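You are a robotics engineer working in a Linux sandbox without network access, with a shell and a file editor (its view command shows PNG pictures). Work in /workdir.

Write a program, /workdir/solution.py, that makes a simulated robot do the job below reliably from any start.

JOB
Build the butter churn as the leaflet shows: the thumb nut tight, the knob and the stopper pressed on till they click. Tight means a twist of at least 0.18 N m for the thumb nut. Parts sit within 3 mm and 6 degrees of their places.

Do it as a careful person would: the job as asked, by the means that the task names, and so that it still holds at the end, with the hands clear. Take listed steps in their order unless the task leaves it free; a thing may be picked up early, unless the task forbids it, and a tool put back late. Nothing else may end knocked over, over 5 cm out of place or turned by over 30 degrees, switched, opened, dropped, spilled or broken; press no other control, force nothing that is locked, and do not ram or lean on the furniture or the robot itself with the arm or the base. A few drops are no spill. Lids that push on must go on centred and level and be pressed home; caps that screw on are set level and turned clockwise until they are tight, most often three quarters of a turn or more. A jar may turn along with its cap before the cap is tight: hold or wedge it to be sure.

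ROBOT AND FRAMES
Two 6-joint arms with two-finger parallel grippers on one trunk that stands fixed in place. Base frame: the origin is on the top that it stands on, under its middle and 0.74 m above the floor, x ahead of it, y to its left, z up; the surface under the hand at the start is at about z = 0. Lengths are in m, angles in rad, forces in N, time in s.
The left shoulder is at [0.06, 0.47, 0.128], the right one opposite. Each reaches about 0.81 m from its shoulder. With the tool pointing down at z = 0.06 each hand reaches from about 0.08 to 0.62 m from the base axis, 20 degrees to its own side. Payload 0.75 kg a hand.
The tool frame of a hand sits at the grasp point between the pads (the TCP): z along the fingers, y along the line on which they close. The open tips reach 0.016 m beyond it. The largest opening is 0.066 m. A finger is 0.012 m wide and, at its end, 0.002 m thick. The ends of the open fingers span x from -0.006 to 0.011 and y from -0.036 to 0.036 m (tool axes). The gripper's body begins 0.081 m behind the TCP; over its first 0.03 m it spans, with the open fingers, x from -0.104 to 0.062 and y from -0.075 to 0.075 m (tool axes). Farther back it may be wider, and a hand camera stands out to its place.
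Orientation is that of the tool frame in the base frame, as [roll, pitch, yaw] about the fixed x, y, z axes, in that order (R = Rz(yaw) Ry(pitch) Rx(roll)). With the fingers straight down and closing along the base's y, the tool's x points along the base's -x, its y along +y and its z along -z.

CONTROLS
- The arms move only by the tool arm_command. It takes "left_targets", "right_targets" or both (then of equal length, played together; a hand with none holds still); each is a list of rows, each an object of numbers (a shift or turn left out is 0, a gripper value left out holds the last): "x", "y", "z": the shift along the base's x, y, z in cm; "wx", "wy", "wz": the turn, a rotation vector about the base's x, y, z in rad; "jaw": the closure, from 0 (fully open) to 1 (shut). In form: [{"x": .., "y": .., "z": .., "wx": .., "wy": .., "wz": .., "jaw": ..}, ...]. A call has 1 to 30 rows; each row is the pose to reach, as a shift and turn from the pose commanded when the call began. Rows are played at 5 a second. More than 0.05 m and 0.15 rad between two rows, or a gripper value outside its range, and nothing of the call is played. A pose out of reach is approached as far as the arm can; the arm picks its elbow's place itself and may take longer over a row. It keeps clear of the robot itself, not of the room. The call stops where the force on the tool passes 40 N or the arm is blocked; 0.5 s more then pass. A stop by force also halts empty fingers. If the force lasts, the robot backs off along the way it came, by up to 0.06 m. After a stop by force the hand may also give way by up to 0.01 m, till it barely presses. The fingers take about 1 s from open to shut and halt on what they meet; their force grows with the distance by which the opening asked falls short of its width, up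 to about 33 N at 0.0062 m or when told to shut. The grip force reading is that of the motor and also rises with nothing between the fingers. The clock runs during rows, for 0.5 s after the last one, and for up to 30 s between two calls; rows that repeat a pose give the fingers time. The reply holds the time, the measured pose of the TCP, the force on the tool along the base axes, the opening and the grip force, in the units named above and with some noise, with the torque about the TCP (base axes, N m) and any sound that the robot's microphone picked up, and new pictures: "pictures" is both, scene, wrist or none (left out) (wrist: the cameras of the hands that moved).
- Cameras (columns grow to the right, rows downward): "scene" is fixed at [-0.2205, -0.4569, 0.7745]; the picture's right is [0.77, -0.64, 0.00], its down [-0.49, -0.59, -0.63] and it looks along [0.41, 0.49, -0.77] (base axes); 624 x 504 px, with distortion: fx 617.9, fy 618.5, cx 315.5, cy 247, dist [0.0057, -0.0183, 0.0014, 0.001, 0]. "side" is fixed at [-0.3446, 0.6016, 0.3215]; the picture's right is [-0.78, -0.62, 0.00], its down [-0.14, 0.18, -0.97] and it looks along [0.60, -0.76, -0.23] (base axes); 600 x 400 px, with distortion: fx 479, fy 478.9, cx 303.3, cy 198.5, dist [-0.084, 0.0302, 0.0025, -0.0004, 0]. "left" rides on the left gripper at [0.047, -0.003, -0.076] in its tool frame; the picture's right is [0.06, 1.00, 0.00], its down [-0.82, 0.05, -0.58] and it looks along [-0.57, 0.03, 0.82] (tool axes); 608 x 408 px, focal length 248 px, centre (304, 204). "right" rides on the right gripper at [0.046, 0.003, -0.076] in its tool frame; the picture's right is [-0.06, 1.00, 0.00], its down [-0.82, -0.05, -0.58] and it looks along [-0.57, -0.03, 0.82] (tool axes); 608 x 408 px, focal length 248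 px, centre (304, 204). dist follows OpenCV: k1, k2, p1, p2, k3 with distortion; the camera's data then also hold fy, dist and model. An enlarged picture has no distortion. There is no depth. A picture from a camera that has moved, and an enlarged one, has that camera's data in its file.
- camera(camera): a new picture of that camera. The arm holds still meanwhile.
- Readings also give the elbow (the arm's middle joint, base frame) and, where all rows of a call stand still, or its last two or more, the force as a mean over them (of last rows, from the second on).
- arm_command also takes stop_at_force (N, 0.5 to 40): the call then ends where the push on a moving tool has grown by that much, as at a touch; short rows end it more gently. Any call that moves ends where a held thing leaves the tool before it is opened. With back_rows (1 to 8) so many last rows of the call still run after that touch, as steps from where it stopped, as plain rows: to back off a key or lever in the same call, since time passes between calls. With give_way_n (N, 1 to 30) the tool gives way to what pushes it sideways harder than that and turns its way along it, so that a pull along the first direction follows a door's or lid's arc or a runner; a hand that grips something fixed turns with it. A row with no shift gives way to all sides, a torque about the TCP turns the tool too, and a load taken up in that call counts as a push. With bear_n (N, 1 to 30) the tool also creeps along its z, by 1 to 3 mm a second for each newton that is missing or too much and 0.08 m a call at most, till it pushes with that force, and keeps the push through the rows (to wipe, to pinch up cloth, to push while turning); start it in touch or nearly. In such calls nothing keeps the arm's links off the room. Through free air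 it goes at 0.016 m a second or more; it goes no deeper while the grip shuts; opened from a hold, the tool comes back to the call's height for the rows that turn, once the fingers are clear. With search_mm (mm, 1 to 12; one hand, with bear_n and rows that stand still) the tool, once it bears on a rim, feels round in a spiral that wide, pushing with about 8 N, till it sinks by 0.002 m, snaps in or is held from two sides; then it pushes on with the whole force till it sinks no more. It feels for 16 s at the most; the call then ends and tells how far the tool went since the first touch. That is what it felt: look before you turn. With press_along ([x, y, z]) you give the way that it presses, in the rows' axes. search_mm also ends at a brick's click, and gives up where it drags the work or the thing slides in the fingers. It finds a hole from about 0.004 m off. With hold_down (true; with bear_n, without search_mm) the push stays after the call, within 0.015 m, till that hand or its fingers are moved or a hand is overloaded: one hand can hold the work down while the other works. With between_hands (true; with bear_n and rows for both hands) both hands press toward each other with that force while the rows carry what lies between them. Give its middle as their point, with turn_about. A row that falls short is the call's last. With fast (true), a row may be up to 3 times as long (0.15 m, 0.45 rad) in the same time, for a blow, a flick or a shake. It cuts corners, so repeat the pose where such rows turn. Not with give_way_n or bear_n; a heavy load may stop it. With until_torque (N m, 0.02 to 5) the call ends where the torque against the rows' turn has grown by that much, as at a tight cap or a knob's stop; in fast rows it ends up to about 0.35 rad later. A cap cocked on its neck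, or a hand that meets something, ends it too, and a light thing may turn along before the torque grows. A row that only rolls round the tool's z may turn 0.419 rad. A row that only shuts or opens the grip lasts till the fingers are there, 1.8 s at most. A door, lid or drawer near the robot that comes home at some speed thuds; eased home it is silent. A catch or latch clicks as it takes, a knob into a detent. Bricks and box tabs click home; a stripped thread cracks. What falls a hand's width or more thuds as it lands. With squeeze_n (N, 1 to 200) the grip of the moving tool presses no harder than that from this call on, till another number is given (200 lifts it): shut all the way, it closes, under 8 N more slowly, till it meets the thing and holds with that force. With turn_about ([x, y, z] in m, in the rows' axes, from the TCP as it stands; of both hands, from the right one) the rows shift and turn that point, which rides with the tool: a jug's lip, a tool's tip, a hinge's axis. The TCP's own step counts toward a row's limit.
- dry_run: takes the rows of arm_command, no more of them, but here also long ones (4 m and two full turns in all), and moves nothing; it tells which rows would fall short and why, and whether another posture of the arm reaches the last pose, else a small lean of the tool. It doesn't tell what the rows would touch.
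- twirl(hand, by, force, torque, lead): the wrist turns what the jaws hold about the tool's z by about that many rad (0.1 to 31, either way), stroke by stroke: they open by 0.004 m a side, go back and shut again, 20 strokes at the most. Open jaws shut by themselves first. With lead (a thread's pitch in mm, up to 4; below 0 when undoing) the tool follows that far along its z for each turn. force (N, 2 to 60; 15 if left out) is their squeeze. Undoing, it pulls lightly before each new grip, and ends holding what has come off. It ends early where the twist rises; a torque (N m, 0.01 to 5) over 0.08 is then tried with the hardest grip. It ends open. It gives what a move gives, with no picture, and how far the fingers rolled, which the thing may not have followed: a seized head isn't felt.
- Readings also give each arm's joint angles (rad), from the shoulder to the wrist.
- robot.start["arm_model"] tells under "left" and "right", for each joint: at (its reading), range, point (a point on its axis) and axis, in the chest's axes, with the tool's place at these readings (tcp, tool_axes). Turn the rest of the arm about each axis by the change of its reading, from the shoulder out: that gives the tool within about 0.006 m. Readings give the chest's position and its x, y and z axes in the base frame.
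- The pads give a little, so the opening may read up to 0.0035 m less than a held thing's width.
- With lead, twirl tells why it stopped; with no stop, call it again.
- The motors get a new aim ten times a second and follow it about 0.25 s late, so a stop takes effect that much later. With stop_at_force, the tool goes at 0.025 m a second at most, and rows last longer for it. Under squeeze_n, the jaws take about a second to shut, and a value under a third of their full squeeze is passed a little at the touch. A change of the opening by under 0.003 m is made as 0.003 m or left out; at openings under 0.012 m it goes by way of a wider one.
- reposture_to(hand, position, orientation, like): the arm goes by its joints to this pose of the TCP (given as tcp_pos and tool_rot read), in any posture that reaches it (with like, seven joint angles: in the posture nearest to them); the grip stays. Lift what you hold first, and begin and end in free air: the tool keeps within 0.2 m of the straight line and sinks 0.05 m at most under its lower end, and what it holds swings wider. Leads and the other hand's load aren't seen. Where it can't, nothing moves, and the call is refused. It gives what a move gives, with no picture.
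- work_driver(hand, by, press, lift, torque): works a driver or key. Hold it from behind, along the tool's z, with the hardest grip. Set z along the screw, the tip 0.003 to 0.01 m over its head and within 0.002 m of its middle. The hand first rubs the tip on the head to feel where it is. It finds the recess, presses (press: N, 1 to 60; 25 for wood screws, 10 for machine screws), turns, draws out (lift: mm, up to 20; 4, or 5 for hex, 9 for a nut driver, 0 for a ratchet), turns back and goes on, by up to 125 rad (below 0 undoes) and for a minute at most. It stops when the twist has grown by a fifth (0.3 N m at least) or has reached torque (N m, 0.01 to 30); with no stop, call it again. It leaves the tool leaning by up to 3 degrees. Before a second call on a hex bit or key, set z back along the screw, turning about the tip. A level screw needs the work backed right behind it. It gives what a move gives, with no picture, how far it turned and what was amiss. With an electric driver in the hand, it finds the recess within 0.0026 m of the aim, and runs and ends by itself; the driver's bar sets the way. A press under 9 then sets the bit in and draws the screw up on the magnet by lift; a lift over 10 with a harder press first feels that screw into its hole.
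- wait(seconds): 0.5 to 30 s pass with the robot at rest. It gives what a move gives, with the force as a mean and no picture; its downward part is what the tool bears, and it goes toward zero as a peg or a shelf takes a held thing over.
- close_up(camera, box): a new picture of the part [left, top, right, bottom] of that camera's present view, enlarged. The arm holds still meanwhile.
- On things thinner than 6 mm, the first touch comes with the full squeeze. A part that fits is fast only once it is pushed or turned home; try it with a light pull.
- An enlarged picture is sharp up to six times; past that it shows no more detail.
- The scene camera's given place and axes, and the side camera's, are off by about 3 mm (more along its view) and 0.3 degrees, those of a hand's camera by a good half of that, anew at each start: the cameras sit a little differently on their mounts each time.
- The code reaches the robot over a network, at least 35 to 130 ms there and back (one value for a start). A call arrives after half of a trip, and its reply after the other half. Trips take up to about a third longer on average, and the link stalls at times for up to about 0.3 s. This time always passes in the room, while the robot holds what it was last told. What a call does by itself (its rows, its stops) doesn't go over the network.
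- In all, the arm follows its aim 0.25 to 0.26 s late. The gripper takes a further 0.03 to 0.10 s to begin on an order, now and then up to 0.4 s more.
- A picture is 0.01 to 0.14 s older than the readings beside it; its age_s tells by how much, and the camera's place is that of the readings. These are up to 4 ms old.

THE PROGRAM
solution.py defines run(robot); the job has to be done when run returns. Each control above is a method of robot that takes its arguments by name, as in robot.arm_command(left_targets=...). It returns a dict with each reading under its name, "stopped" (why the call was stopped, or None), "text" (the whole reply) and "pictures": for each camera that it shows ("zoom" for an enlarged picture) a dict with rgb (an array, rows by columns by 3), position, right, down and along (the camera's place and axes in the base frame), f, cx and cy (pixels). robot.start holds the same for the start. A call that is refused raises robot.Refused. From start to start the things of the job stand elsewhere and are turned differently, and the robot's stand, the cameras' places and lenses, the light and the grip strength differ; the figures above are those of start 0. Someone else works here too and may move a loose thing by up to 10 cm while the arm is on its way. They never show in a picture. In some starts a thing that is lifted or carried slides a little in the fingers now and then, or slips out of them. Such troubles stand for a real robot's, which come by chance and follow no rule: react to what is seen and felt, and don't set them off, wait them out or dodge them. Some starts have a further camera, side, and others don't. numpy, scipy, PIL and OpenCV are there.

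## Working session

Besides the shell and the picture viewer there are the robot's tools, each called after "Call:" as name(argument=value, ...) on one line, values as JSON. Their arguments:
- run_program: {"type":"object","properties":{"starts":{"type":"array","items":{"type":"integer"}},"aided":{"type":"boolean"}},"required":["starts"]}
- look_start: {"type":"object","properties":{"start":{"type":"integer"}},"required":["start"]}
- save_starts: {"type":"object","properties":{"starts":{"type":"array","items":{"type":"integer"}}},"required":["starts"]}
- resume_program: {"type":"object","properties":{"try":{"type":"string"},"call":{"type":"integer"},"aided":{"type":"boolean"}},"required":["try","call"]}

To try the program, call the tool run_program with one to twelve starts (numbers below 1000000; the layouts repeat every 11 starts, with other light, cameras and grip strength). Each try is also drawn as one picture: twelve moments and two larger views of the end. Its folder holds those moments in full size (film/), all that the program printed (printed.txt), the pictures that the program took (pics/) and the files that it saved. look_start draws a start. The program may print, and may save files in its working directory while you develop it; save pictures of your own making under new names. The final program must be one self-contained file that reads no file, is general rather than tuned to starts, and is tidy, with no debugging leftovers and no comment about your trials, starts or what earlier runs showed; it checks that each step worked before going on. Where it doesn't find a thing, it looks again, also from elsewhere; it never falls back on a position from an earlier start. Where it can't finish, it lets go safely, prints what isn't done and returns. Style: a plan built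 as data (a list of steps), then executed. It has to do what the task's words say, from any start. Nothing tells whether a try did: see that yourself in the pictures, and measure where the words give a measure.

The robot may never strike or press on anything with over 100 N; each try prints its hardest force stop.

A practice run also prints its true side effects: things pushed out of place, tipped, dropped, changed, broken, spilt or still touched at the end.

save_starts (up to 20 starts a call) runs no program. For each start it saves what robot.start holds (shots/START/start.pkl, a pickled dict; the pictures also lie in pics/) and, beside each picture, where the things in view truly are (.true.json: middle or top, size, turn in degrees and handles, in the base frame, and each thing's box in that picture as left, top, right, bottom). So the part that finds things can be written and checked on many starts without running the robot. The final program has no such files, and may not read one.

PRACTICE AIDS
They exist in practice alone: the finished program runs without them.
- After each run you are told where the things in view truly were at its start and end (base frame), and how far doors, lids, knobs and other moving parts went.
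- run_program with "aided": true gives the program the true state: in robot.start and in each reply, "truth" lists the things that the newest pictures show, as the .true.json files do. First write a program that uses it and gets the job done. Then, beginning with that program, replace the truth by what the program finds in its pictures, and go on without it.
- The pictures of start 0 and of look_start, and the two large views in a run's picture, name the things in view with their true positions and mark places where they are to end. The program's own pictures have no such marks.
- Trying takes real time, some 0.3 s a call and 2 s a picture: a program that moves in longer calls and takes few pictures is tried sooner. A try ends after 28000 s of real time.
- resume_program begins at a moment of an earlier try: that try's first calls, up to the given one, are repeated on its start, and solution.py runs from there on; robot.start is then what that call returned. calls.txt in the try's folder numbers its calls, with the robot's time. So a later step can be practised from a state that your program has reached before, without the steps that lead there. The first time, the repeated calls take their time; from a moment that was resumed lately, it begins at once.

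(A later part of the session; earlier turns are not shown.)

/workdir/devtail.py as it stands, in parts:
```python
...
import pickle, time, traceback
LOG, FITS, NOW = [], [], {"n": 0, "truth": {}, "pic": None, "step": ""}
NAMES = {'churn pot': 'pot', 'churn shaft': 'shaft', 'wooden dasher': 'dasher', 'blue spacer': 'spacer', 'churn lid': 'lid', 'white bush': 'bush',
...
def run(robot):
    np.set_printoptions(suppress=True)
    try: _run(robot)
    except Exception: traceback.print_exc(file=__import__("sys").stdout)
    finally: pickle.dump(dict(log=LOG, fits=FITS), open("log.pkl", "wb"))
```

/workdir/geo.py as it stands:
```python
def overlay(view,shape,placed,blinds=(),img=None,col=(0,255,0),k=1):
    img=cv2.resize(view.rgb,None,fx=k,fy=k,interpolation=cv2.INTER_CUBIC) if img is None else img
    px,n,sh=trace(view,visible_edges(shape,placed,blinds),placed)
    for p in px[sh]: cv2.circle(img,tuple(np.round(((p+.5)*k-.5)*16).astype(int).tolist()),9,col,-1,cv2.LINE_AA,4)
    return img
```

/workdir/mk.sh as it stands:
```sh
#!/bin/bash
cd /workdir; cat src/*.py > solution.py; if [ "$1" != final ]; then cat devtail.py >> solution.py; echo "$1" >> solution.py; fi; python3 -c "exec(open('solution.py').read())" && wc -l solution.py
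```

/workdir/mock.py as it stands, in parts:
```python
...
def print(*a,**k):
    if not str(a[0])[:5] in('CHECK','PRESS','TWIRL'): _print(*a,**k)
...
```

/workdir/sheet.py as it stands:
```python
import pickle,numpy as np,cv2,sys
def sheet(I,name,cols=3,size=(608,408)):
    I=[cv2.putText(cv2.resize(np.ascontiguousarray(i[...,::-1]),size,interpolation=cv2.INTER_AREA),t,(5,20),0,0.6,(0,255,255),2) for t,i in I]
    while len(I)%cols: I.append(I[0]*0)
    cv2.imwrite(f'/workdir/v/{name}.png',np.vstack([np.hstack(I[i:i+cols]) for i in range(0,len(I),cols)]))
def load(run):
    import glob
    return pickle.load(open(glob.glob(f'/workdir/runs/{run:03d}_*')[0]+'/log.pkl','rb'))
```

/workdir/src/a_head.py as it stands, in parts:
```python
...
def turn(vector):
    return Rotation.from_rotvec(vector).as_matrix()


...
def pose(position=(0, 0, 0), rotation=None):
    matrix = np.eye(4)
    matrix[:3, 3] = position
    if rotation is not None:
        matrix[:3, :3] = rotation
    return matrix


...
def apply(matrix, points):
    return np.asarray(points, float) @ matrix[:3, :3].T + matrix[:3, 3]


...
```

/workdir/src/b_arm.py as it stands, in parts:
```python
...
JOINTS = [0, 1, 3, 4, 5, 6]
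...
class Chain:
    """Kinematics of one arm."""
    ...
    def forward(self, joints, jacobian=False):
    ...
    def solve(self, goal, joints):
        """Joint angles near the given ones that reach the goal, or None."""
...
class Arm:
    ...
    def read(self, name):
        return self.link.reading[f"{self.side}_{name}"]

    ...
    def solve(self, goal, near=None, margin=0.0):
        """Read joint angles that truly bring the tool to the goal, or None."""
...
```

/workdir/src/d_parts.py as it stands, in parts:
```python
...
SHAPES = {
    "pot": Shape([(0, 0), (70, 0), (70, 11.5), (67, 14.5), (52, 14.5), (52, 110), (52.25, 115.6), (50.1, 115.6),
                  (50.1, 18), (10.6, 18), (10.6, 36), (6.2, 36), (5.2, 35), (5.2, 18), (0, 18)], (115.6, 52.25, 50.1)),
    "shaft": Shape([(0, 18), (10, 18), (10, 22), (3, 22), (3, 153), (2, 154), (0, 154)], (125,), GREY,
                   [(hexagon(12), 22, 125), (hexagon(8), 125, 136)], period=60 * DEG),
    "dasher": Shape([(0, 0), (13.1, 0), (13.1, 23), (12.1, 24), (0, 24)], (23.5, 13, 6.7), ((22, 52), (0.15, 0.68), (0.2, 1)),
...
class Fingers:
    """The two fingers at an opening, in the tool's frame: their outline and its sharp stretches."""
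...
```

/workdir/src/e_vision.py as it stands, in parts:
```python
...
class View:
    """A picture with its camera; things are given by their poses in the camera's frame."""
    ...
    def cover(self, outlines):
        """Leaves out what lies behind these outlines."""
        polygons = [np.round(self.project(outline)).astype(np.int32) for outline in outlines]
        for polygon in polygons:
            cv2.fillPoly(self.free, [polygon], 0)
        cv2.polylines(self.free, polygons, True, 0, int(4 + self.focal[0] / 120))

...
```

Call:
run_program(starts=[0,3,7,9], aided=true)

```text
start 0: the program ran to its end; ended at 39 s after 42 calls; force stops 0; side effects: none; picture: runs/010_start0/film.png
truly, at the start (base frame, m): churn pot middle [0.19, -0.031, 0.058], turned -92.0 degrees; churn shaft middle [0.261, -0.317, 0.081], turned -91.0 degrees; wooden dasher middle [0.243, 0.229, 0.016], turned -92.0 degrees; blue spacer middle [0.263, -0.207, 0.011], turned -91.0 degrees; wooden dasher middle [0.227, 0.133, 0.016], turned -92.0 degrees; churn lid middle [0.105, 0.211, 0.018], turned -92.0 degrees; white bush middle [0.207, -0.261, 0.014], turned -91.0 degrees; red crank middle [0.08, -0.255, 0.016], turned -91.0 degrees; steel washer middle [0.139, -0.322, 0.016], turned -91.0 degrees; green stopper middle [0.136, 0.113, 0.016], turned -92.0 degrees; thumb nut middle [0.142, -0.255, 0.012], turned -91.0 degrees; black knob middle [0.148, -0.198, 0.021], turned -91.0 degrees; churn leaflet middle [0.449, -0.028, 0.133], turned -96.0 degrees; dasher tray middle [0.159, 0.184, 0.007], turned -92.0 degrees; shaft tray middle [0.172, -0.261, 0.011], turned -91.0 degrees
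truly, at the end (base frame, m): churn pot middle [0.19, -0.031, 0.058], turned -92.0 degrees; churn shaft middle [0.261, -0.317, 0.081], turned -91.0 degrees; wooden dasher middle [0.243, 0.229, 0.016], turned -92.0 degrees; blue spacer middle [0.263, -0.207, 0.011], turned -91.0 degrees; wooden dasher middle [0.227, 0.133, 0.016], turned -92.0 degrees; churn lid middle [0.105, 0.211, 0.018], turned -92.0 degrees; white bush middle [0.207, -0.261, 0.014], turned -91.0 degrees; red crank middle [0.08, -0.255, 0.016], turned -91.0 degrees; steel washer middle [0.139, -0.322, 0.016], turned -91.0 degrees; green stopper middle [0.136, 0.113, 0.016], turned -92.0 degrees; thumb nut middle [0.142, -0.255, 0.012], turned -91.0 degrees; black knob middle [0.148, -0.198, 0.021], turned -91.0 degrees; dasher tray middle [0.159, 0.184, 0.007], turned -92.0 degrees; shaft tray middle [0.172, -0.261, 0.011], turned -91.0 degrees; napkin middle [0.315, 0.443, 0.02], its own corners [[0.324, 0.457, 0.001], [0.218, 0.387, 0.003], [0.215, 0.483, 0.008], [0.319, 0.418, 0.054]], 19% lying open; churn leaflet middle [0.449, -0.028, 0.133], turned -96.0 degrees
     #6 lid s4 0.76/676 d [-0.  -0.5 -3.3] err [-7 -7  2] tilt 0/1.6 yaw 5
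     #7 lower dasher s4 0.48/953 d [ 1.3 -0.3 -2.3] err [ 1  8 -1] tilt 0/0.2 yaw 6
     #8 lower dasher s4 0.47/519 d [ 0.7 -0.5 -0.3] err [11  7  0] tilt 0/0.3 yaw 6
     #9 upper dasher s4 0.46/515 d [ 0.6 -0.5 -0.1] err [11  7  0] tilt 0/0.2 yaw 6
     #10 stopper s4 0.84/356 d [ 0.3 -1.4 -3.8] err [14 -3 -1] tilt 0/0.7
     #16 nut s4 0.74/259 d [-0.3  0.2  2.8] err [-1  4  0] tilt 0/1.7
     #17 crank s4 0.44/480 NO d [ 1.1 -0.6  7.8] err [-5  6  9] tilt 0/2.6 yaw -0
     #18 crank s4 0.29/491 NO d [2.1 2.6 5.3] err [-5  6  9] tilt 0/1.8 yaw 179
     #19 crank s4 0.32/497 NO d [0.3 5.8 5.4] err [-6 -3  7] tilt 0/1.3 yaw -0
     #20 bush s4 0.65/438 d [-0.4 -0.   1. ] err [-7  7 -2] tilt 0/0.6
     #21 spacer s4 0.71/568 d [-0.4 -0.1  1.9] err [-7  5 -1] tilt 0/0.7
     #22 knob s4 0.78/226 d [-1.1 -1.7 10.9] err [-9  2 19] tilt 0/0.7
     #23 shaft s4 0.50/707 d [ 2.1 -1.1 -1.6] err [-7  4 -3] tilt 0/1.7 yaw -0
     #24 washer s4 0.68/474 d [ 0.2 -0.7  1. ] err [-4  3 -2] tilt 0/0.8
     #31 crank s4 0.42/466 NO d [2.  1.4 6.2] err [-2  4  5] tilt 0/1.3 yaw -1
     #32 crank s4 0.26/496 NO d [-0.2 -0.8 -2. ] err [-3  3 -2] tilt 0/4.6 yaw 176
     #33 crank s4 0.30/467 NO d [0.2 3.9 0.2] err [ -4 -14   0] tilt 0/3.4 yaw 0
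not done: not found: crank

start 3: the program ran to its end; ended at 109 s after 119 calls; force stops 0; side effects: churn dasher is still touched; picture: runs/010_start3/film.png
truly, at the start (base frame, m): churn pot middle [0.17, -0.044, 0.058], turned -74.0 degrees; churn shaft middle [0.255, -0.327, 0.081], turned -95.0 degrees; wooden dasher middle [0.243, 0.233, 0.016], turned -91.0 degrees; blue spacer middle [0.265, -0.218, 0.011], turned -95.0 degrees; wooden dasher middle [0.229, 0.137, 0.016], turned -91.0 degrees; churn lid middle [0.106, 0.212, 0.018], turned -91.0 degrees; white bush middle [0.205, -0.268, 0.014], turned -95.0 degrees; red crank middle [0.079, -0.252, 0.016], turned -95.0 degrees; steel washer middle [0.133, -0.323, 0.016], turned -95.0 degrees; green stopper middle [0.139, 0.114, 0.016], turned -91.0 degrees; thumb nut middle [0.141, -0.257, 0.012], turned -95.0 degrees; black knob middle [0.151, -0.2, 0.021], turned -95.0 degrees; napkin middle [0.315, 0.443, 0.02], its own corners [[0.324, 0.457, 0.001], [0.218, 0.387, 0.003], [0.215, 0.483, 0.008], [0.319, 0.418, 0.054]], 19% lying open; shaft tray middle [0.17, -0.264, 0.011], turned -95.0 degrees; spice box middle [0.306, 0.397, -0.165], turned -90.0 degrees
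truly, at the end (base frame, m): churn pot middle [0.205, -0.044, 0.058], turned -74.0 degrees; churn shaft middle [0.205, -0.044, 0.097], turned -122.0 degrees; wooden dasher middle [0.205, -0.043, 0.161], turned -1.0 degrees; blue spacer middle [0.265, -0.218, 0.011], turned -95.0 degrees; wooden dasher middle [0.229, 0.137, 0.016], turned -91.0 degrees; churn lid middle [0.106, 0.212, 0.018], turned -91.0 degrees; white bush middle [0.205, -0.268, 0.014], turned -95.0 degrees; red crank middle [0.079, -0.252, 0.016], turned -95.0 degrees; steel washer middle [0.133, -0.323, 0.016], turned -95.0 degrees; green stopper middle [0.139, 0.114, 0.016], turned -91.0 degrees; thumb nut middle [0.141, -0.257, 0.012], turned -95.0 degrees; black knob middle [0.151, -0.2, 0.021], turned -95.0 degrees; shaft tray middle [0.17, -0.264, 0.011], turned -95.0 degrees; churn leaflet middle [0.481, -0.033, 0.133], turned -83.0 degrees; dasher tray middle [0.16, 0.186, 0.007], turned -91.0 degrees
3 -0.1] err [-7  2 -1] tilt 0/0.5
   align tol 0.5 left [-0.7 -1.   1.1] rot [ 0.7  1.2 -1. ]
     #83 held shaft s2 0.63/442 d [-0.  0. -0.] err [-7  2 -2] tilt 0/0.3 yaw 2
     #83 pot s4 0.76/287 d [-0.1  0.2  0.1] err [-8  2 -1] tilt 0/0.4
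   align tol 0.5 left [-0.  -0.3  0.1] rot [-0.1  0.3  0.3]
   lower to 13.0 -> [ 0.8 -1.  12.2] F [1.1, 3.2, 3.2]
     #85 held shaft s2 0.62/457 d [ 0.  -0.1 -0.1] err [-7  2 -3] tilt 1/0.6 yaw 0
     #85 pot s4 0.74/275 d [ 0.1 -0.1 -0.3] err [-7  2 -1] tilt 0/0.4
   lower to 1.0 -> [ 0.6 -0.7  1.8] F [0.8, 2.0, 3.6]
     #89 shaft s5 0.66/625 d [1.  0.4 0.2] err [-7  2 -3] tilt 0/0.2 yaw 1
CHECK shaft [1.  0.4 0.2]
   grasp yaw 30 lean 0 place yaw -1
== lower dasher #89 t 81.5 offsets [ 0.  -0.1 -0.1  3.4  1.4  0.3]
     #96 lower dasher s20 0.56/824 d [ 0.3 -4.5  0. ] err [-9 -9 -1] tilt 0/0.8 yaw 3
     #96 lower dasher s2 0.55/823 d [-0. -0. -0.] err [-9 -9 -1] tilt 0/0.9 yaw 3
     #98 lower dasher s5 0.55/753 d [-0.2  0.3 -0. ] err [-10  -8  -1] tilt 0/0.7 yaw 1
   align tol 2.5 left [1.4 0.3 0.9] rot [ 0.3 -1.2 -0.2]
     #100 lower dasher s5 0.53/763 d [-0.4 -0.4 -0. ] err [-10  -8  -1] tilt 0/0.6 yaw 1
   align tol 0.9 left [-0.5  0.  -0.3] rot [-0.1  0.3 -0.4]
     #103 held lower dasher s2 0.54/652 d [ 0.2 -0.1 -0.1] err [-10  -8   0] tilt 0/0.1 yaw 1
     #108 pot s25 0.75/340 d [ -4.4 -11.5   5.2] err [-13 -10   4] tilt 0/1.1
     #108 pot s2 0.80/308 d [-0.  0.  0.] err [-13 -10   4] tilt 0/1.1
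     #109 shaft s5 0.70/666 d [-0.3 -0.4 -0.1] err [-12  -7  -1] tilt 0/0.1 yaw 0
     #113 held lower dasher s2 0.46/641 d [ 0.   0.1 -0.1] err [-13  -7  -2] tilt 1/0.7 yaw -0
     #113 shaft s4 0.70/156 d [-1.3  0.2 -0.1] err [-14  -6  -1] tilt 0/0.3 yaw 0
   align tol 1.2 left [-3.6 -0.  -0.9] rot [-0.5  0.5  0.5]
     #115 held lower dasher s2 0.46/637 d [-0. -0.  0.] err [-13  -6  -3] tilt 1/0.6 yaw 0
     #115 shaft s4 0.64/211 d [-0.  -0.  -0.1] err [-13  -7  -1] tilt 0/0.1 yaw 1
   align tol 1.2 left [-1.2  1.7  0.1] rot [-0.3  0.5  0.8]
     #117 held lower dasher s2 0.46/643 d [0. 0. 0.] err [-13  -7  -2] tilt 1/0.7 yaw 0
     #117 shaft s4 0.70/196 d [ 0.1 -0.2  0. ] err [-13  -7  -1] tilt 0/0.0 yaw 1
   align tol 1.2 left [-0.5  0.5  3.2] rot [-0.6  0.4  0.8]
     #119 held lower dasher s2 0.44/640 NO d [ 0.  0. -0.] err [-13  -7  -3] tilt 1/1.0 yaw -1
     #119 held lower dasher s6 0.44/642 NO d [ 0. -0.  0.] err [-13  -7  -3] tilt 1/0.9 yaw -1
not done: the lower dasher isn't seen in the fingers

start 7: the program ran to its end; ended at 41 s after 42 calls; force stops 0; side effects: none; picture: runs/010_start7/film.png
truly, at the start (base frame, m): churn pot middle [0.202, -0.053, 0.058], turned -84.0 degrees; churn shaft middle [0.257, -0.328, 0.081], turned -93.0 degrees; wooden dasher middle [0.255, 0.23, 0.016], turned -90.0 degrees; blue spacer middle [0.262, -0.218, 0.011], turned -93.0 degrees; wooden dasher middle [0.243, 0.134, 0.016], turned -90.0 degrees; churn lid middle [0.118, 0.207, 0.018], turned -90.0 degrees; white bush middle [0.205, -0.27, 0.014], turned -93.0 degrees; red crank middle [0.078, -0.26, 0.016], turned -93.0 degrees; steel washer middle [0.135, -0.329, 0.016], turned -93.0 degrees; green stopper middle [0.153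, 0.11, 0.016], turned -90.0 degrees; thumb nut middle [0.14, -0.262, 0.012], turned -93.0 degrees; black knob middle [0.148, -0.205, 0.021], turned -93.0 degrees; napkin middle [0.315, 0.443, 0.02], its own corners [[0.324, 0.457, 0.001], [0.218, 0.387, 0.003], [0.215, 0.483, 0.008], [0.319, 0.418, 0.054]], 19% lying open; shaft tray middle [0.17, -0.269, 0.011], turned -93.0 degrees; churn leaflet middle [0.457, -0.077, 0.133], turned -90.0 degrees; dasher tray middle [0.173, 0.182, 0.007], turned -90.0 degrees
truly, at the end (base frame, m): churn pot middle [0.202, -0.053, 0.058], turned -84.0 degrees; churn shaft middle [0.257, -0.328, 0.081], turned -93.0 degrees; wooden dasher middle [0.255, 0.23, 0.016], turned -90.0 degrees; blue spacer middle [0.262, -0.218, 0.011], turned -93.0 degrees; wooden dasher middle [0.243, 0.134, 0.016], turned -90.0 degrees; churn lid middle [0.118, 0.207, 0.018], turned -90.0 degrees; white bush middle [0.205, -0.27, 0.014], turned -93.0 degrees; red crank middle [0.078, -0.26, 0.016], turned -93.0 degrees; steel washer middle [0.135, -0.329, 0.016], turned -93.0 degrees; green stopper middle [0.153, 0.11, 0.016], turned -90.0 degrees; thumb nut middle [0.14, -0.262, 0.012], turned -93.0 degrees; black knob middle [0.148, -0.205, 0.021], turned -93.0 degrees; napkin middle [0.315, 0.443, 0.02], its own corners [[0.324, 0.457, 0.001], [0.218, 0.387, 0.003], [0.215, 0.483, 0.008], [0.319, 0.418, 0.054]], 19% lying open; shaft tray middle [0.17, -0.269, 0.011], turned -93.0 degrees; dasher tray middle [0.173, 0.182, 0.007], turned -90.0 degrees; churn leaflet middle [0.457, -0.077, 0.133], turned -90.0 degrees
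     #6 lid s4 0.69/681 d [ 0.3 -0.3 -3.5] err [ 0  4 -1] tilt 0/0.3 yaw -2
     #7 lower dasher s4 0.43/951 NO d [ 0.8  0.1 -1.9] err [ 2  0 -1] tilt 0/0.3 yaw -1
     #8 upper dasher s4 0.44/952 NO d [ 0.8  0.1 -1.9] err [ 2  0 -1] tilt 0/0.2 yaw -1
     #9 stopper s4 0.73/352 d [ 0.5 -0.7 -2.2] err [-1  1 -2] tilt 0/0.7
     #13 lower dasher s4 0.43/924 NO d [-0.3 -1.  -1.2] err [-3  1 -1] tilt 0/0.3 yaw -1
     #14 lower dasher s4 0.43/950 NO d [-0.1 -0.5 -1.2] err [-1  2  0] tilt 0/0.5 yaw -1
     #15 upper dasher s4 0.43/924 NO d [-0.2 -1.  -1.2] err [-3  1 -1] tilt 0/0.3 yaw -1
     #16 upper dasher s4 0.45/950 NO d [-0.1 -0.5 -1.1] err [-1  2  0] tilt 0/0.3 yaw -1
     #20 lower dasher s4 0.44/965 NO d [ 0.5  0.  -1.4] err [1 1 0] tilt 0/0.1 yaw -1
     #21 lower dasher s4 0.43/877 NO d [ 0.6  0.2 -0.5] err [ 4  2 -1] tilt 0/0.4 yaw -1
     #22 upper dasher s4 0.43/965 NO d [ 0.5  0.1 -1.1] err [1 1 0] tilt 0/0.0 yaw -1
     #23 upper dasher s4 0.43/874 NO d [ 0.8  0.2 -0.3] err [4 2 0] tilt 0/0.3 yaw -1
     #27 lower dasher s4 0.10/889 NO d [ 0.8 -0.1  3.1] err [127 239   3] tilt 0/0.9 yaw 5
     #28 upper dasher s4 0.11/899 NO d [-0.9  3.4 -2.8] err [125 243  -2] tilt 0/1.7 yaw 10
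     #32 lower dasher s4 0.42/947 NO d [ 0.   0.5 -0.2] err [3 4 0] tilt 0/0.2 yaw -1
     #33 lower dasher s4 0.42/911 NO d [0.1 0.4 0.6] err [0 3 0] tilt 0/1.5 yaw -1
     #34 upper dasher s4 0.43/947 NO d [-0.1  0.7 -0.4] err [3 4 0] tilt 0/0.3 yaw -1
     #35 upper dasher s4 0.43/902 NO d [0.1 0.4 0.7] err [0 3 0] tilt 0/1.2 yaw -1
     #39 lower dasher s4 0.43/924 NO d [ 0.2 -0.8 -0.8] err [-4  1 -1] tilt 0/0.4 yaw -1
     #40 lower dasher s4 0.12/855 NO d [-0.8  0.9  3.1] err [116 244   2] tilt 0/1.4 yaw 4
     #41 upper dasher s4 0.42/924 NO d [ 0.3 -0.8 -0.8] err [-4  1 -1] tilt 0/0.3 yaw -1
     #42 upper dasher s4 0.12/856 NO d [-0.7  0.9  2.8] err [116 244   2] tilt 0/2.2 yaw 4
not done: not found: lower dasher, upper dasher

start 9: the program ran to its end; ended at 68 s after 93 calls; force stops 0; side effects: churn shaft is still touched; picture: runs/010_start9/film.png
truly, at the start (base frame, m): churn pot middle [0.198, -0.051, 0.058], turned -91.0 degrees; churn shaft middle [0.263, -0.306, 0.081], turned -88.0 degrees; wooden dasher middle [0.256, 0.233, 0.016], turned -92.0 degrees; blue spacer middle [0.26, -0.196, 0.011], turned -88.0 degrees; wooden dasher middle [0.24, 0.137, 0.016], turned -92.0 degrees; churn lid middle [0.118, 0.215, 0.018], turned -92.0 degrees; white bush middle [0.206, -0.252, 0.014], turned -88.0 degrees; red crank middle [0.079, -0.252, 0.016], turned -88.0 degrees; steel washer middle [0.141, -0.316, 0.016], turned -88.0 degrees; green stopper middle [0.149, 0.117, 0.016], turned -92.0 degrees; thumb nut middle [0.141, -0.249, 0.012], turned -88.0 degrees; black knob middle [0.145, -0.192, 0.021], turned -88.0 degrees; napkin middle [0.315, 0.443, 0.02], its own corners [[0.324, 0.457, 0.001], [0.218, 0.387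, 0.003], [0.215, 0.483, 0.008], [0.319, 0.418, 0.054]], 19% lying open; shaft tray middle [0.171, -0.253, 0.011], turned -88.0 degrees; churn leaflet middle [0.484, -0.052, 0.133], turned -95.0 degrees; spice box middle [0.306, 0.397, -0.165], turned -90.0 degrees
truly, at the end (base frame, m): churn pot middle [0.198, -0.051, 0.058], turned -91.0 degrees; churn shaft middle [0.194, -0.05, 0.115], turned -56.0 degrees; wooden dasher middle [0.256, 0.233, 0.016], turned -92.0 degrees; blue spacer middle [0.26, -0.196, 0.011], turned -88.0 degrees; wooden dasher middle [0.24, 0.137, 0.016], turned -92.0 degrees; churn lid middle [0.118, 0.215, 0.018], turned -92.0 degrees; white bush middle [0.206, -0.252, 0.014], turned -88.0 degrees; red crank middle [0.079, -0.252, 0.016], turned -88.0 degrees; steel washer middle [0.141, -0.316, 0.016], turned -88.0 degrees; green stopper middle [0.149, 0.117, 0.016], turned -92.0 degrees; thumb nut middle [0.141, -0.249, 0.012], turned -88.0 degrees; black knob middle [0.145, -0.192, 0.021], turned -88.0 degrees; shaft tray middle [0.171, -0.253, 0.011], turned -88.0 degrees; dasher tray middle [0.172, 0.188, 0.007], turned -92.0 degrees; napkin middle [0.315, 0.443, 0.02], its own corners [[0.324, 0.457, 0.001], [0.218, 0.387, 0.003], [0.215, 0.483, 0.008], [0.319, 0.418, 0.054]], 19% lying open; churn leaflet middle [0.484, -0.052, 0.133], turned -95.0 degrees
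 -3] tilt 3/0.2 yaw 3
     #71 pot s4 0.72/284 d [-0.2  0.  -0.3] err [ 2  5 -1] tilt 0/0.4
   align tol 0.5 left [-0.3  0.2  1.3] rot [ 0.1 -0.2  1.8]
   lower to 13.0 -> [ 1.9  2.6 18.9] F [2.2, 6.0, 15.6]
     #73 held shaft s2 0.34/421 d [0.3 0.6 0.3] err [ 6  5 -3] tilt 4/1.2 yaw 3
     #73 pot s4 0.68/281 d [ 0.3 -0.   0. ] err [ 2  5 -1] tilt 0/0.2
     #75 held shaft s2 0.37/411 d [ 0.2 -0.6  0. ] err [ 5  4 -2] tilt 3/0.8 yaw -0
     #75 pot s4 0.67/296 d [-0.1 -0.1  0. ] err [ 2  4 -1] tilt 0/0.4
   align tol 0.5 left [-0.1 -1.7 -0.5] rot [-0.8 -0.1  3. ]
     #77 held shaft s2 0.37/430 d [ 0.1 -0.1 -0.2] err [ 5  4 -2] tilt 3/0.4 yaw -3
     #77 pot s4 0.67/304 d [ 0.1 -0.1  0.2] err [ 2  4 -1] tilt 0/0.5
   align tol 0.5 left [-0.2 -0.8 -0.5] rot [-0.4 -0.1  2.9]
     #79 held shaft s2 0.35/429 d [ 0.  -0.  -0.2] err [ 5  5 -3] tilt 3/0.0 yaw -3
     #79 pot s4 0.66/320 d [ 0.1 -0.1 -0.1] err [ 2  4 -1] tilt 0/0.4
   align tol 0.5 left [-1.   0.  -0.1] rot [-0.   0.  -0.4]
     #81 held shaft s2 0.37/411 d [ 0.   0.1 -0. ] err [ 5  5 -3] tilt 3/0.3 yaw 1
     #81 pot s4 0.69/293 d [-0.   0.  -0.1] err [ 2  4 -1] tilt 0/0.4
   align tol 0.5 left [0.3 0.3 0.5] rot [-0.1 -0.3 -4.4]
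   lower to 13.0 -> [ 0.5  1.1 18.6] F [-0.2, 0.3, 11.1]
     #83 held shaft s2 0.35/440 d [-0.1  0.5  0.2] err [ 5  6 -3] tilt 4/0.8 yaw 5
     #83 pot s4 0.66/280 d [0.1 0.1 0.1] err [ 2  5 -1] tilt 0/0.6
     #85 held shaft s2 0.37/411 d [ 0.  -0.4  0.2] err [ 5  5 -2] tilt 3/0.1 yaw 1
     #85 pot s4 0.71/272 d [-0.3  0.1 -0.1] err [ 2  4 -1] tilt 0/0.4
   align tol 0.5 left [1.3 1.8 1.6] rot [-0.  -0.1  3.5]
     #87 held shaft s2 0.36/429 d [ 0.2 -0.2  0. ] err [ 5  5 -2] tilt 3/0.2 yaw -2
     #87 pot s4 0.71/282 d [-0.1  0.   0.2] err [ 2  4 -1] tilt 0/0.4
   align tol 0.5 left [1.1 2.3 0.8] rot [ 0.2 -0.1  3.4]
     #89 held shaft s2 0.37/430 d [ 0.2 -0.  -0.1] err [ 5  4 -2] tilt 3/0.3 yaw -4
     #89 pot s4 0.69/288 d [ 0.1 -0.1  0. ] err [ 2  4 -1] tilt 0/0.4
   align tol 0.5 left [ 1.9  0.7 -0.2] rot [ 0.  -0.3  1.6]
     #91 held shaft s2 0.38/423 d [ 0.1 -0.  -0.2] err [ 6  4 -2] tilt 2/0.3 yaw -3
     #91 pot s4 0.62/324 d [0. 0. 0.] err [ 2  4 -1] tilt 0/0.4
   align tol 0.5 left [-1.1 -1.  -0.2] rot [-0.3  0.2 -0.7]
   lower to 13.0 -> [ 0.1  1.7 18.5] F [3.2, 6.7, 9.9]
     #93 held shaft s2 0.36/431 d [0.1 0.2 0. ] err [ 5  4 -3] tilt 2/0.2 yaw -3
     #93 pot s4 0.71/287 d [ 0.1 -0.3 -0.2] err [ 2  4 -1] tilt 0/0.4
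not done: the shaft doesn't go in
```

```bash
cd /workdir && python3 - <<'E'
s=open('devtail.py').read()
s=s.replace("LOG, FITS, NOW =","_print, DEBUG = print, open('debug.txt', 'w')\ndef print(*a, **k):\n    _print(*a, file=DEBUG, flush=True)\n    if not str(a[0]).startswith((' ', '==', 'CHECK', 'PRESS', 'TWIRL')): _print(*a)\nLOG, FITS, NOW =")
s=s.replace('traceback.print_exc(file=__import__("sys").stdout)','print(traceback.format_exc())')
open('devtail.py','w').write(s)
E
cat > dev.py <<'E'
import pickle,glob,time,sys,json,os
for f in sorted(glob.glob('/workdir/src/*.py'))+['/workdir/geo.py']: exec(compile(open(f).read(),f,'exec'))
from sheet import sheet
np.set_printoptions(suppress=True,linewidth=200,precision=3)
I4=np.eye(4)
def folder(run,st): return f'/workdir/runs/{run:03d}_start{st}'
_L={}
def log(run,st):
    if (run,st) not in _L: _L[run,st]=pickle.load(open(folder(run,st)+'/log.pkl','rb'))
    return _L[run,st]
def picture(run,st,n,cam=None):
    f=[f for f in sorted(glob.glob(folder(run,st)+f'/pics/{n:03d}_*.png')) if cam is None or cam in f][0]
    return dict(json.load(open(f[:-3]+'json')),rgb=cv2.imread(f)[...,::-1].copy())
def view_of(run,st,f):
    v=View(picture(run,st,f['n'])); v.cover([apply(f['mount'],o) for o in Fingers(f['opening']).outlines]); return v
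def shape_of(f): return SHAPES[f['name'].split()[-1]]
def blinds_of(f): return [(SHAPES[k],p) for k,p in f['blinds']]
def shown(run,st,n,k=1,draw=True):
    fs={f['name']:f for f in log(run,st)['fits'] if f['n']==n and f['count']}; img=None
    for f,col in zip(fs.values(),((0,255,0),(255,0,255),(0,255,255))):
        if draw: img=overlay(view_of(run,st,f),shape_of(f),f['pose'],blinds_of(f),img,col,k)
    return (f'{st}#{n} '+' '.join(f"{a[:7]} {f['score']:.2f}" for a,f in fs.items()), picture(run,st,n)['rgb'] if img is None else img)
E
cat > show.py <<'E'
# show.py run start:n[r] ...   (r = raw)
exec(open('/workdir/dev.py').read())
run=int(sys.argv[1]); I=[]
for a in sys.argv[2:]:
    st,ns=a.split(':')
    for n in ns.split(','): I.append(shown(run,int(st),int(n.rstrip('r')),draw=not n.endswith('r')))
sheet(I,'a',2 if len(I)<=6 else 3)
E
grep -n "held shaft" runs/010_start9/printed.txt | head -8; python3 show.py 10 7:7 0:17 3:117r,117 9:73r,73
```

```text
29:     #46 held shaft s2 0.61/567 d [ 0.1 -0.1  0.1] err [ 7  7 -1] tilt 1/0.1 yaw 1
32:     #55 held shaft s2 0.83/260 d [ 0.  -0.   0.1] err [ 3  5 -2] tilt 1/1.1 yaw 2
35:     #57 held shaft s2 0.82/259 d [0.  0.  0.1] err [ 3  6 -2] tilt 1/1.1 yaw 2
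38:     #59 held shaft s2 0.84/259 d [0.  0.  0.1] err [ 3  6 -2] tilt 0/0.3 yaw 1
41:     #61 held shaft s2 0.64/450 d [-0.2  0.1 -0.2] err [ 2  5 -2] tilt 1/0.4 yaw 2
44:     #63 held shaft s2 0.62/441 d [ 0. -0. -0.] err [ 3  5 -2] tilt 0/0.2 yaw 2
47:     #65 held shaft s2 0.64/427 d [ 0.  -0.1 -0. ] err [ 3  5 -2] tilt 0/0.2 yaw 1
50:     #67 held shaft s2 0.64/454 d [-0.  0.  0.] err [ 2  5 -2] tilt 1/0.1 yaw 1Traceback (most recent call last):
  File "/workdir/show.py", line 6, in <module>
    for n in ns.split(','): I.append(shown(run,int(st),int(n.rstrip('r')),draw=not n.endswith('r')))
                                     ~~~~~^^^^^^^^^^^^^^^^^^^^^^^^^^^^^^^^^^^^^^^^^^^^^^^^^^^^^^^^^
  File "<string>", line 22, in shown
  File "<string>", line 12, in picture
IndexError: list index out of range
```

```bash
cd /workdir && ls runs/010_start9/pics | grep png | tr '\n' ' ' | cut -c1-600; head -12 runs/010_start9/calls.txt; python3 -c "
exec(open('dev.py').read())
print([(e['n'],e['name']) for e in log(10,9)['log'][:12]])"
```

```text
000_left.png 000_right.png 000_scene.png 000_side.png 006_left.png 007_zoom.png 008_zoom.png 009_zoom.png 010_zoom.png 011_zoom.png 017_right.png 018_zoom.png 019_zoom.png 020_zoom.png 021_zoom.png 022_zoom.png 023_zoom.png 024_zoom.png 026_zoom.png 027_zoom.png 028_zoom.png 029_zoom.png 032_right.png 033_zoom.png 039_zoom.png 042_zoom.png 044_zoom.png 046_zoom.png 048_zoom.png 052_zoom.png 058_zoom.png 062_zoom.png 064_zoom.png 066_zoom.png 069_zoom.png 071_zoom.png 073_zoom.png 075_zoom.png 077_zoom.png 080_zoom.png 082_zoom.png 084_zoom.png 086_zoom.png 088_zoom.png 091_zoom.png 093_zoom.pn
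1 0.1 s dry_run
2 2.3 s arm_command
3 2.4 s dry_run
4 6.3 s arm_command
5 6.3 s camera
6 7.9 s close_up
7 8.9 s close_up
8 9.3 s close_up
9 10.3 s close_up
10 10.8 s close_up
11 11.0 s dry_run
12 12.7 s arm_command
[(1, 'dry_run'), (2, 'arm_command'), (3, 'dry_run'), (4, 'arm_command'), (5, 'camera'), (6, 'close_up'), (7, 'close_up'), (8, 'close_up'), (9, 'close_up'), (10, 'close_up'), (11, 'dry_run'), (12, 'arm_command')]
```

```bash
cd /workdir && python3 - <<'E'
s=open('dev.py').read()
s=s.replace('''    f=[f for f in sorted(glob.glob(folder(run,st)+f'/pics/{n:03d}_*.png')) if cam is None or cam in f][0]
''','''    files=sorted([f for f in glob.glob(folder(run,st)+'/pics/*.png') if '/000_' not in f],key=lambda f:int(f.split('/')[-1].split('_')[0]))
    f=files[[e['n'] for e in log(run,st)['log'] if e['name'] in('camera','close_up')].index(n)]
''')
open('dev.py','w').write(s)
E
python3 show.py 10 7:7 0:17 3:117r,117 9:73r,73
```

```text
(no output)
```

View /workdir/v/a.png

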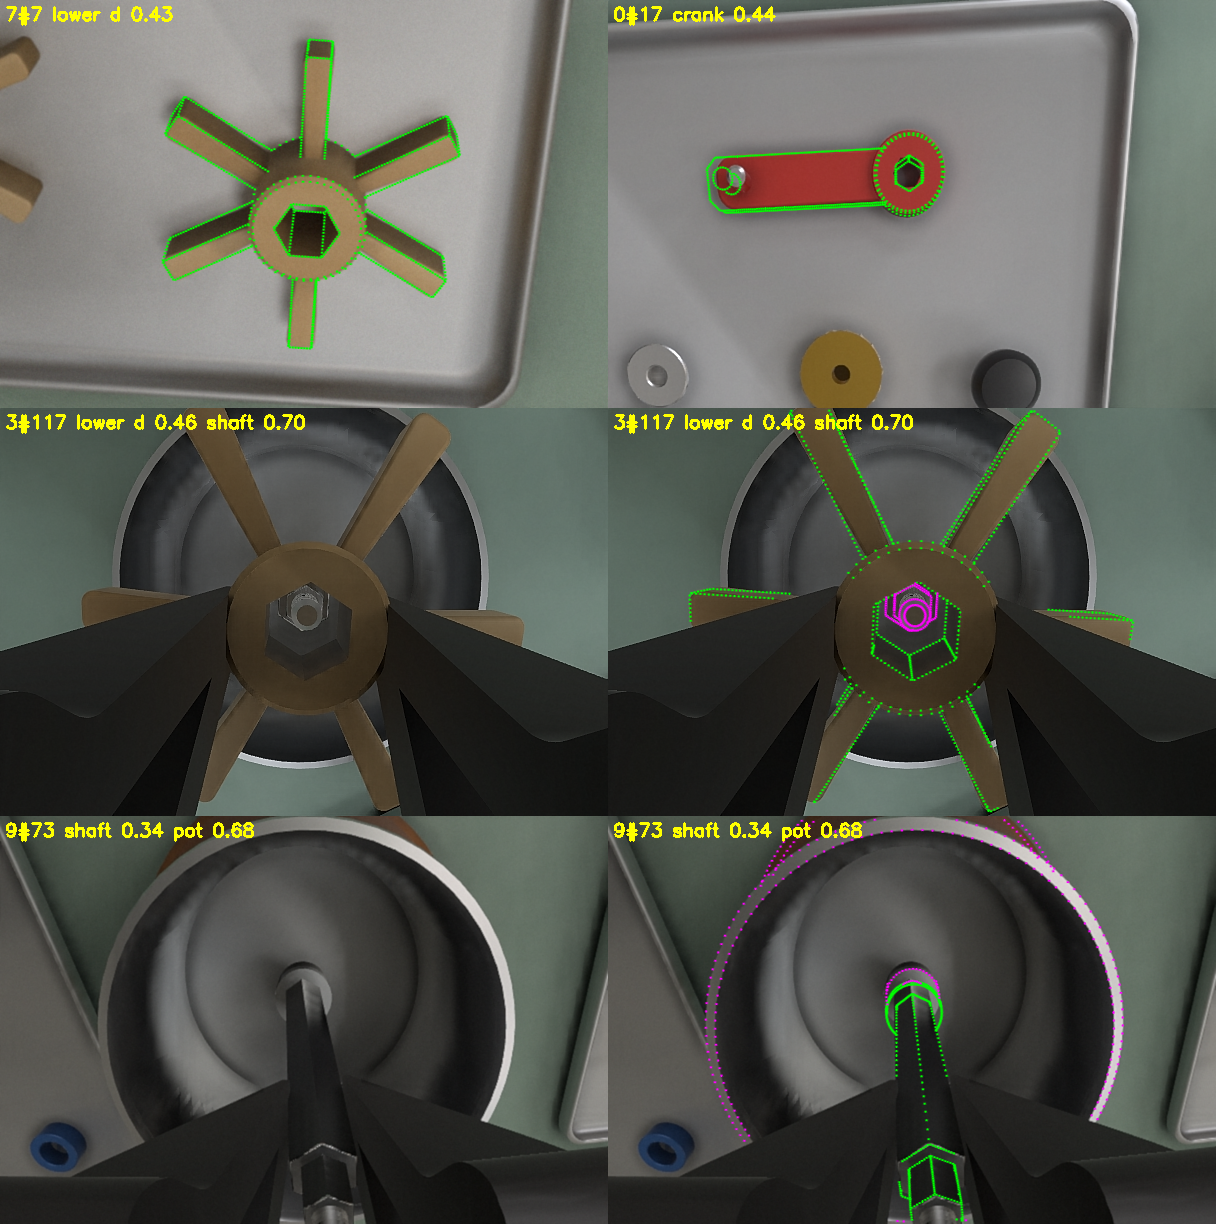

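```bash
cd /workdir && sed -n 18,62p runs/010_start9/printed.txt | cut -c1-110; python3 show.py 10 9:65r,65,67r,67
```

```text
== shaft #30 t 22.9 offsets [ 0.   0.1  0.1  3.7 -3.1 -1.6]
     #35 shaft s20 0.49/635 d [-2.8 -2.5 -0.9] err [ 5  5 -3] tilt 0/1.2 yaw 2
     #35 shaft s2 0.49/637 d [ 0.1 -0.1 -0.8] err [ 5  5 -4] tilt 0/1.4 yaw 3
     #37 shaft s5 0.60/619 d [ 0.1 -0.1  1.1] err [ 7  6 -3] tilt 0/0.7 yaw 1
   align tol 2.5 left [ 1.2 -1.3  1.2] rot [-0.3 -0.2  1. ]
     #39 shaft s5 0.65/611 d [0.2 0.3 1.2] err [ 7  6 -1] tilt 0/0.6 yaw 1
   align tol 0.9 left [ 0.2 -0.6  1.6] rot [-0.2 -0.1  0.9]
     #41 shaft s5 0.64/607 d [-0.4  0.   0.5] err [ 7  6 -1] tilt 0/0.6 yaw 1
   align tol 0.9 left [1.  2.1 0.4] rot [ 0.  -0.3  0.9]
     #43 shaft s5 0.62/608 d [0.1 0.1 0.1] err [ 7  7 -1] tilt 0/0.6 yaw 0
   align tol 0.9 left [1.6 1.7 0.1] rot [ 0.1 -0.4 -0.1]
     #46 held shaft s2 0.61/567 d [ 0.1 -0.1  0.1] err [ 7  7 -1] tilt 1/0.1 yaw 1
     #51 pot s25 0.74/573 d [-0.5 -0.2  0. ] err [2 3 0] tilt 0/0.8
     #51 pot s2 0.74/573 d [0. 0. 0.] err [2 3 0] tilt 0/0.8
     #55 held shaft s2 0.83/260 d [ 0.  -0.   0.1] err [ 3  5 -2] tilt 1/1.1 yaw 2
     #55 pot s4 0.68/471 d [ 0.4 -0.1 -0.3] err [2 4 0] tilt 0/0.5
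   align tol 1.2 left [1.6 0.1 6.7] rot [ 1.  -0.4 -0.5]
     #57 held shaft s2 0.82/259 d [0.  0.  0.1] err [ 3  6 -2] tilt 1/1.1 yaw 2
     #57 pot s4 0.68/496 d [-0.  -0.1  0.2] err [2 4 0] tilt 0/0.5
   align tol 1.2 left [-1.   1.9 -0.2] rot [ 1.  -0.4 -0.7]
     #59 held shaft s2 0.84/259 d [0.  0.  0.1] err [ 3  6 -2] tilt 0/0.3 yaw 1
     #59 pot s4 0.68/493 d [-0.1  0.1 -0.1] err [2 4 0] tilt 0/0.5
   align tol 1.2 left [-0.4  0.4  1.2] rot [ 0.3  0.  -0.2]
     #61 held shaft s2 0.64/450 d [-0.2  0.1 -0.2] err [ 2  5 -2] tilt 1/0.4 yaw 2
     #61 pot s4 0.71/289 d [ 0. -0. -1.] err [ 2  4 -1] tilt 0/0.5
   align tol 0.5 left [ 1.1  2.  -1.2] rot [-0.1  0.4 -1.5]
     #63 held shaft s2 0.62/441 d [ 0. -0. -0.] err [ 3  5 -2] tilt 0/0.2 yaw 2
     #63 pot s4 0.72/300 d [0.4 0.3 0.2] err [ 2  5 -1] tilt 0/0.4
   align tol 0.5 left [-0.6  1.1 -0.8] rot [0.2 0.  0.6]
     #65 held shaft s2 0.64/427 d [ 0.  -0.1 -0. ] err [ 3  5 -2] tilt 0/0.2 yaw 1
     #65 pot s4 0.74/302 d [-0.1 -0.1 -0.1] err [ 2  5 -1] tilt 0/0.5
   align tol 0.5 left [-1.1  0.5 -0.4] rot [0.2 0.  2. ]
     #67 held shaft s2 0.64/454 d [-0.  0.  0.] err [ 2  5 -2] tilt 1/0.1 yaw 1
     #67 pot s4 0.72/275 d [-0.3 -0.3 -0.2] err [ 2  4 -1] tilt 0/0.4
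   align tol 0.5 left [ 1.7 -0.7 -0.2] rot [-0.1 -0.1 -0.2]
   lower to 13.0 -> [ 2.3  2.7 18.1] F [3.2, 7.9, 16.2]
     #69 held shaft s2 0.35/442 d [0.9 0.7 0.3] err [ 5  6 -3] tilt 3/0.2 yaw 5
     #69 pot s4 0.64/320 d [0.4 0.2 0.1] err [ 2  4 -1] tilt 0/0.4
     #71 held shaft s2 0.39/426 d [ 0.4 -0.2  0.3] err [ 5  5 -3] tilt 3/0.2 yaw 3
     #71 pot s4 0.72/284 d [-0.2  0.  -0.3] err [ 2  5 -1] tilt 0/0.4
   align tol 0.5 left [-0.3  0.2  1.3] rot [ 0.1 -0.2  1.8]
   lower to 13.0 -> [ 1.9  2.6 18.9] F [2.2, 6.0, 15.6]
     #73 held shaft s2 0.34/421 d [0.3 0.6 0.3] err [ 6  5 -3] tilt 4/1.2 yaw 3
     #73 pot s4 0.68/281 d [ 0.3 -0.   0. ] err [ 2  5 -1] tilt 0/0.2
     #75 held shaft s2 0.37/411 d [ 0.2 -0.6  0. ] err [ 5  4 -2] tilt 3/0.8 yaw -0
```

```bash
cd /workdir && cat > jl.py <<'E'
exec(open('dev.py').read())
def joint_log(run,st,side):
    S=pickle.load(open(f'shots/{st%11}/start.pkl','rb')); ch=Chain(S,side); out=[]; L=log(run,st)['log']
    def rj(r): return ch.solve(pose(r[side+'_tcp_pos'],Rotation.from_euler('xyz',r[side+'_tool_rot']).as_matrix()),np.array(r[side+'_joint angles'])[JOINTS])
    c=q=rj(S)
    for e in L:
        if e['name']=='arm_command' and side+'_targets' in e['kw']:
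            O=ch.forward(c)
            for r in e['kw'][side+'_targets']: c=ch.solve(pose(O[:3,3]+np.array([r['x'],r['y'],r['z']])/100,turn([r['wx'],r['wy'],r['wz']])@O[:3,:3]),c)
            q2=rj(e['r']); out.append((e['n'],len(e['kw'][side+'_targets']),c,q,q2)); q=q2
    return out
if __name__=='__main__':
    run,st,side,a,b=int(sys.argv[1]),int(sys.argv[2]),sys.argv[3],int(sys.argv[4]),int(sys.argv[5]); pc=None
    for n,k,c,q,q2 in joint_log(run,st,side):
        if a<=n<=b: print(n,k,'dcmd',np.round((c-pc)*1e3,1),'dq',np.round((q2-q)*1e3,1),'lead',np.round((c-q2)*1e3,1))
        pc=c
E
python3 jl.py 10 9 right 36 92; python3 jl.py 10 3 left 110 119
```

```text
36 5 dcmd [ -2.6  39.4  93.7   9.7 -90.7  20.9] dq [ -3.2  16.1  92.9   8.3 -90.7  27.8] lead [-8.9 14.8  2.4 10.2 -9.1 -9.3]
38 7 dcmd [  -4.6   57.5  147.5   -2.1 -205.9   -6.1] dq [  -0.6   60.5  144.3   -2.5 -204.6    3.7] lead [-12.9  11.8   5.7  10.5 -10.5 -19.1]
40 1 dcmd [ -2.  -26.7 -13.1  -1.6  17.1  -3.7] dq [-4.5 -5.3  1.4 -0.6  8.7 -8.6] lead [-10.4  -9.7  -8.9   9.6  -2.1 -14.2]
42 1 dcmd [10.2 26.3 -5.8 -1.   2.4  6.6] dq [ 2.2 -0.8 -1.7 -0.4  3.4  0.1] lead [ -2.5  17.5 -13.    8.9  -3.2  -7.7]
44 2 dcmd [0. 0. 0. 0. 0. 0.] dq [ 0.3  4.6 -1.9  0.6  0.8 -0.8] lead [ -2.8  12.8 -11.1   8.4  -3.9  -6.9]
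45 7 dcmd [ -4.1 -66.3 -97.9  -0.2 144.1  -4.4] dq [   0.9  -40.7 -101.9   -0.7  140.1   -2. ] lead [ -7.8 -12.8  -7.1   8.9   0.1  -9.3]
50 16 dcmd [  577.6   610.1 -1043.6     0.6   460.6   103. ] dq [  570.2   599.5 -1047.6     0.2   458.2    92.9] lead [-0.4 -2.2 -3.2  9.2  2.4  0.8]
54 1 dcmd [  3.8 -43.6  81.3  -1.1 -58.3   1.6] dq [  6.6  -4.2  66.1   0.2 -46.1   6. ] lead [ -3.3 -41.6  12.1   7.9  -9.7  -3.6]
56 1 dcmd [-11.5  37.8 -43.6   0.5  33.4  -9.9] dq [ -6.4  -0.5 -22.6  -1.6  21.3  -9. ] lead [-8.4 -3.3 -8.9 10.   2.5 -4.5]
58 1 dcmd [ 10.1 -54.3  50.8  -4.2 -42.2  20. ] dq [  4.  -14.6  28.   -2.3 -27.3  15. ] lead [ -2.3 -43.   13.9   8.1 -12.4   0.5]
60 9 dcmd [   1.4   33.7  276.4    1.8 -275.1   -3.3] dq [   2.1  -17.7  297.1   -0.2 -288.4    2.5] lead [-3.   8.4 -6.7 10.1  0.9 -5.3]
62 1 dcmd [-10.5   9.7 -26.6   6.4  14.5  26.3] dq [ -4.6  12.8 -16.7   3.1  11.1  23.6] lead [ -8.8   5.3 -16.7  13.4   4.3  -2.5]
64 1 dcmd [ 7.6  3.8 -3.3 -2.7 -3.6  1.4] dq [-1.   3.2 -4.2  0.   1.  -0.1] lead [ -0.2   5.8 -15.8  10.7  -0.3  -1.1]
66 1 dcmd [  0.5 -39.3  21.8   4.1 -10.  -38.8] dq [  4.3  -3.6   7.2   4.   -6.4 -24. ] lead [ -4.1 -29.9  -1.1  10.8  -3.9 -15.9]
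68 4 dcmd [ -9.7  36.4  24.9  -1.3 -27.4  -2.8] dq [ -8.4  -6.7  19.5   2.3 -29.2 -10.7] lead [-5.4 13.2  4.3  7.3 -2.1 -7.9]
70 2 dcmd [  6.9 -54.5   4.1   3.3  -5.1  71.6] dq [ 3.4 -7.1  8.1  2.  -4.2 63.3] lead [ -1.9 -34.2   0.2   8.5  -3.    0.4]
72 3 dcmd [ -2.1  39.6  18.3   0.5 -21.7  -3.5] dq [  1.1  -3.8   8.4  -2.7 -17.6   2.9] lead [-5.1  9.3 10.1 11.7 -7.  -6. ]
74 1 dcmd [  6.5 -63.5  17.1  -9.2 -21.4 -33.2] dq [  4.4 -17.2  19.   -5.2 -18.3 -29.5] lead [ -3.  -37.1   8.2   7.7 -10.1  -9.7]
76 1 dcmd [  2.8  44.4 -26.4  -4.9  24.2 -51.9] dq [  0.7   3.6  -7.6  -2.7   8.4 -55.3] lead [ -1.    3.7 -10.6   5.5   5.7  -6.4]
78 1 dcmd [  1.6   1.9  -0.8  -2.3   3.8 -49.8] dq [  0.1   4.8  -5.9  -3.9   7.7 -46.4] lead [ 0.5  0.7 -5.5  7.1  1.8 -9.8]
80 1 dcmd [  1.6 -39.   19.    1.7  -7.4  11.1] dq [ 1.3 -0.7  3.4  0.1 -0.5 -0.6] lead [  0.8 -37.6  10.1   8.6  -5.1   1.8]
82 3 dcmd [ -4.6  42.6  17.6   0.7 -24.1  -6. ] dq [ -1.4  -6.7  16.1   0.9 -19.7   1.3] lead [-2.5 11.7 11.6  8.3 -9.4 -5.5]
84 3 dcmd [ 12.3 -30.2 -23.6 -21.   20.7 160.3] dq [ 11.   -1.   -0.4 -20.1   8.5 153.4] lead [ -1.2 -17.5 -11.6   7.4   2.8   1.4]
86 2 dcmd [ -2.8  22.3  -8.5   0.6   3.3 -70.6] dq [  1.9   0.4  -2.5  -2.4   2.9 -59.8] lead [ -6.    4.4 -17.6  10.3   3.2  -9.4]
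88 1 dcmd [ -3.4   1.5  -3.9   3.9  -6.8 -61.5] dq [ -1.9   0.6  -5.8   7.6   1.1 -59.7] lead [ -7.5   5.2 -15.8   6.6  -4.7 -11.2]
90 1 dcmd [  3.9  -0.7   2.4  -7.2  -8.  -27.3] dq [  0.7   0.5  -0.7  -8.4  -7.3 -27.7] lead [ -4.3   4.  -12.6   7.8  -5.4 -10.8]
92 4 dcmd [  5.4 -20.6  44.5  -0.2 -29.   12.7] dq [  4.2  -6.9  19.   -2.2 -20.    5.8] lead [ -3.   -9.7  12.9   9.8 -14.4  -3.9]
112 7 dcmd [  93.7   98.5 -132.2   -8.4  -38.8   93.3] dq [  94.1   99.6 -137.1   -8.6  -28.7   93.1] lead [ -3.6 -17.9  31.   17.  -43.7 -14. ]
114 1 dcmd [  6.  -36.3  14.9  -5.1  -4.6   5.7] dq [ 5.6  2.  -1.1 -1.6 -4.2  1.6] lead [ -3.2 -56.2  47.1  13.5 -44.2  -9.9]
116 1 dcmd [ 0.9 -7.1 10.9  0.6 -5.  -2.6] dq [ 0.8 -2.1 14.3 -0.8 -5.5  0.2] lead [ -3.1 -61.3  43.6  15.  -43.6 -12.7]
118 5 dcmd [ -3.2  -4.2 107.4   5.7 -97.2 -26. ] dq [  -0.   -12.6  118.7    0.6 -102.7  -17.6] lead [ -6.3 -52.9  32.3  20.  -38.1 -21.1]
```

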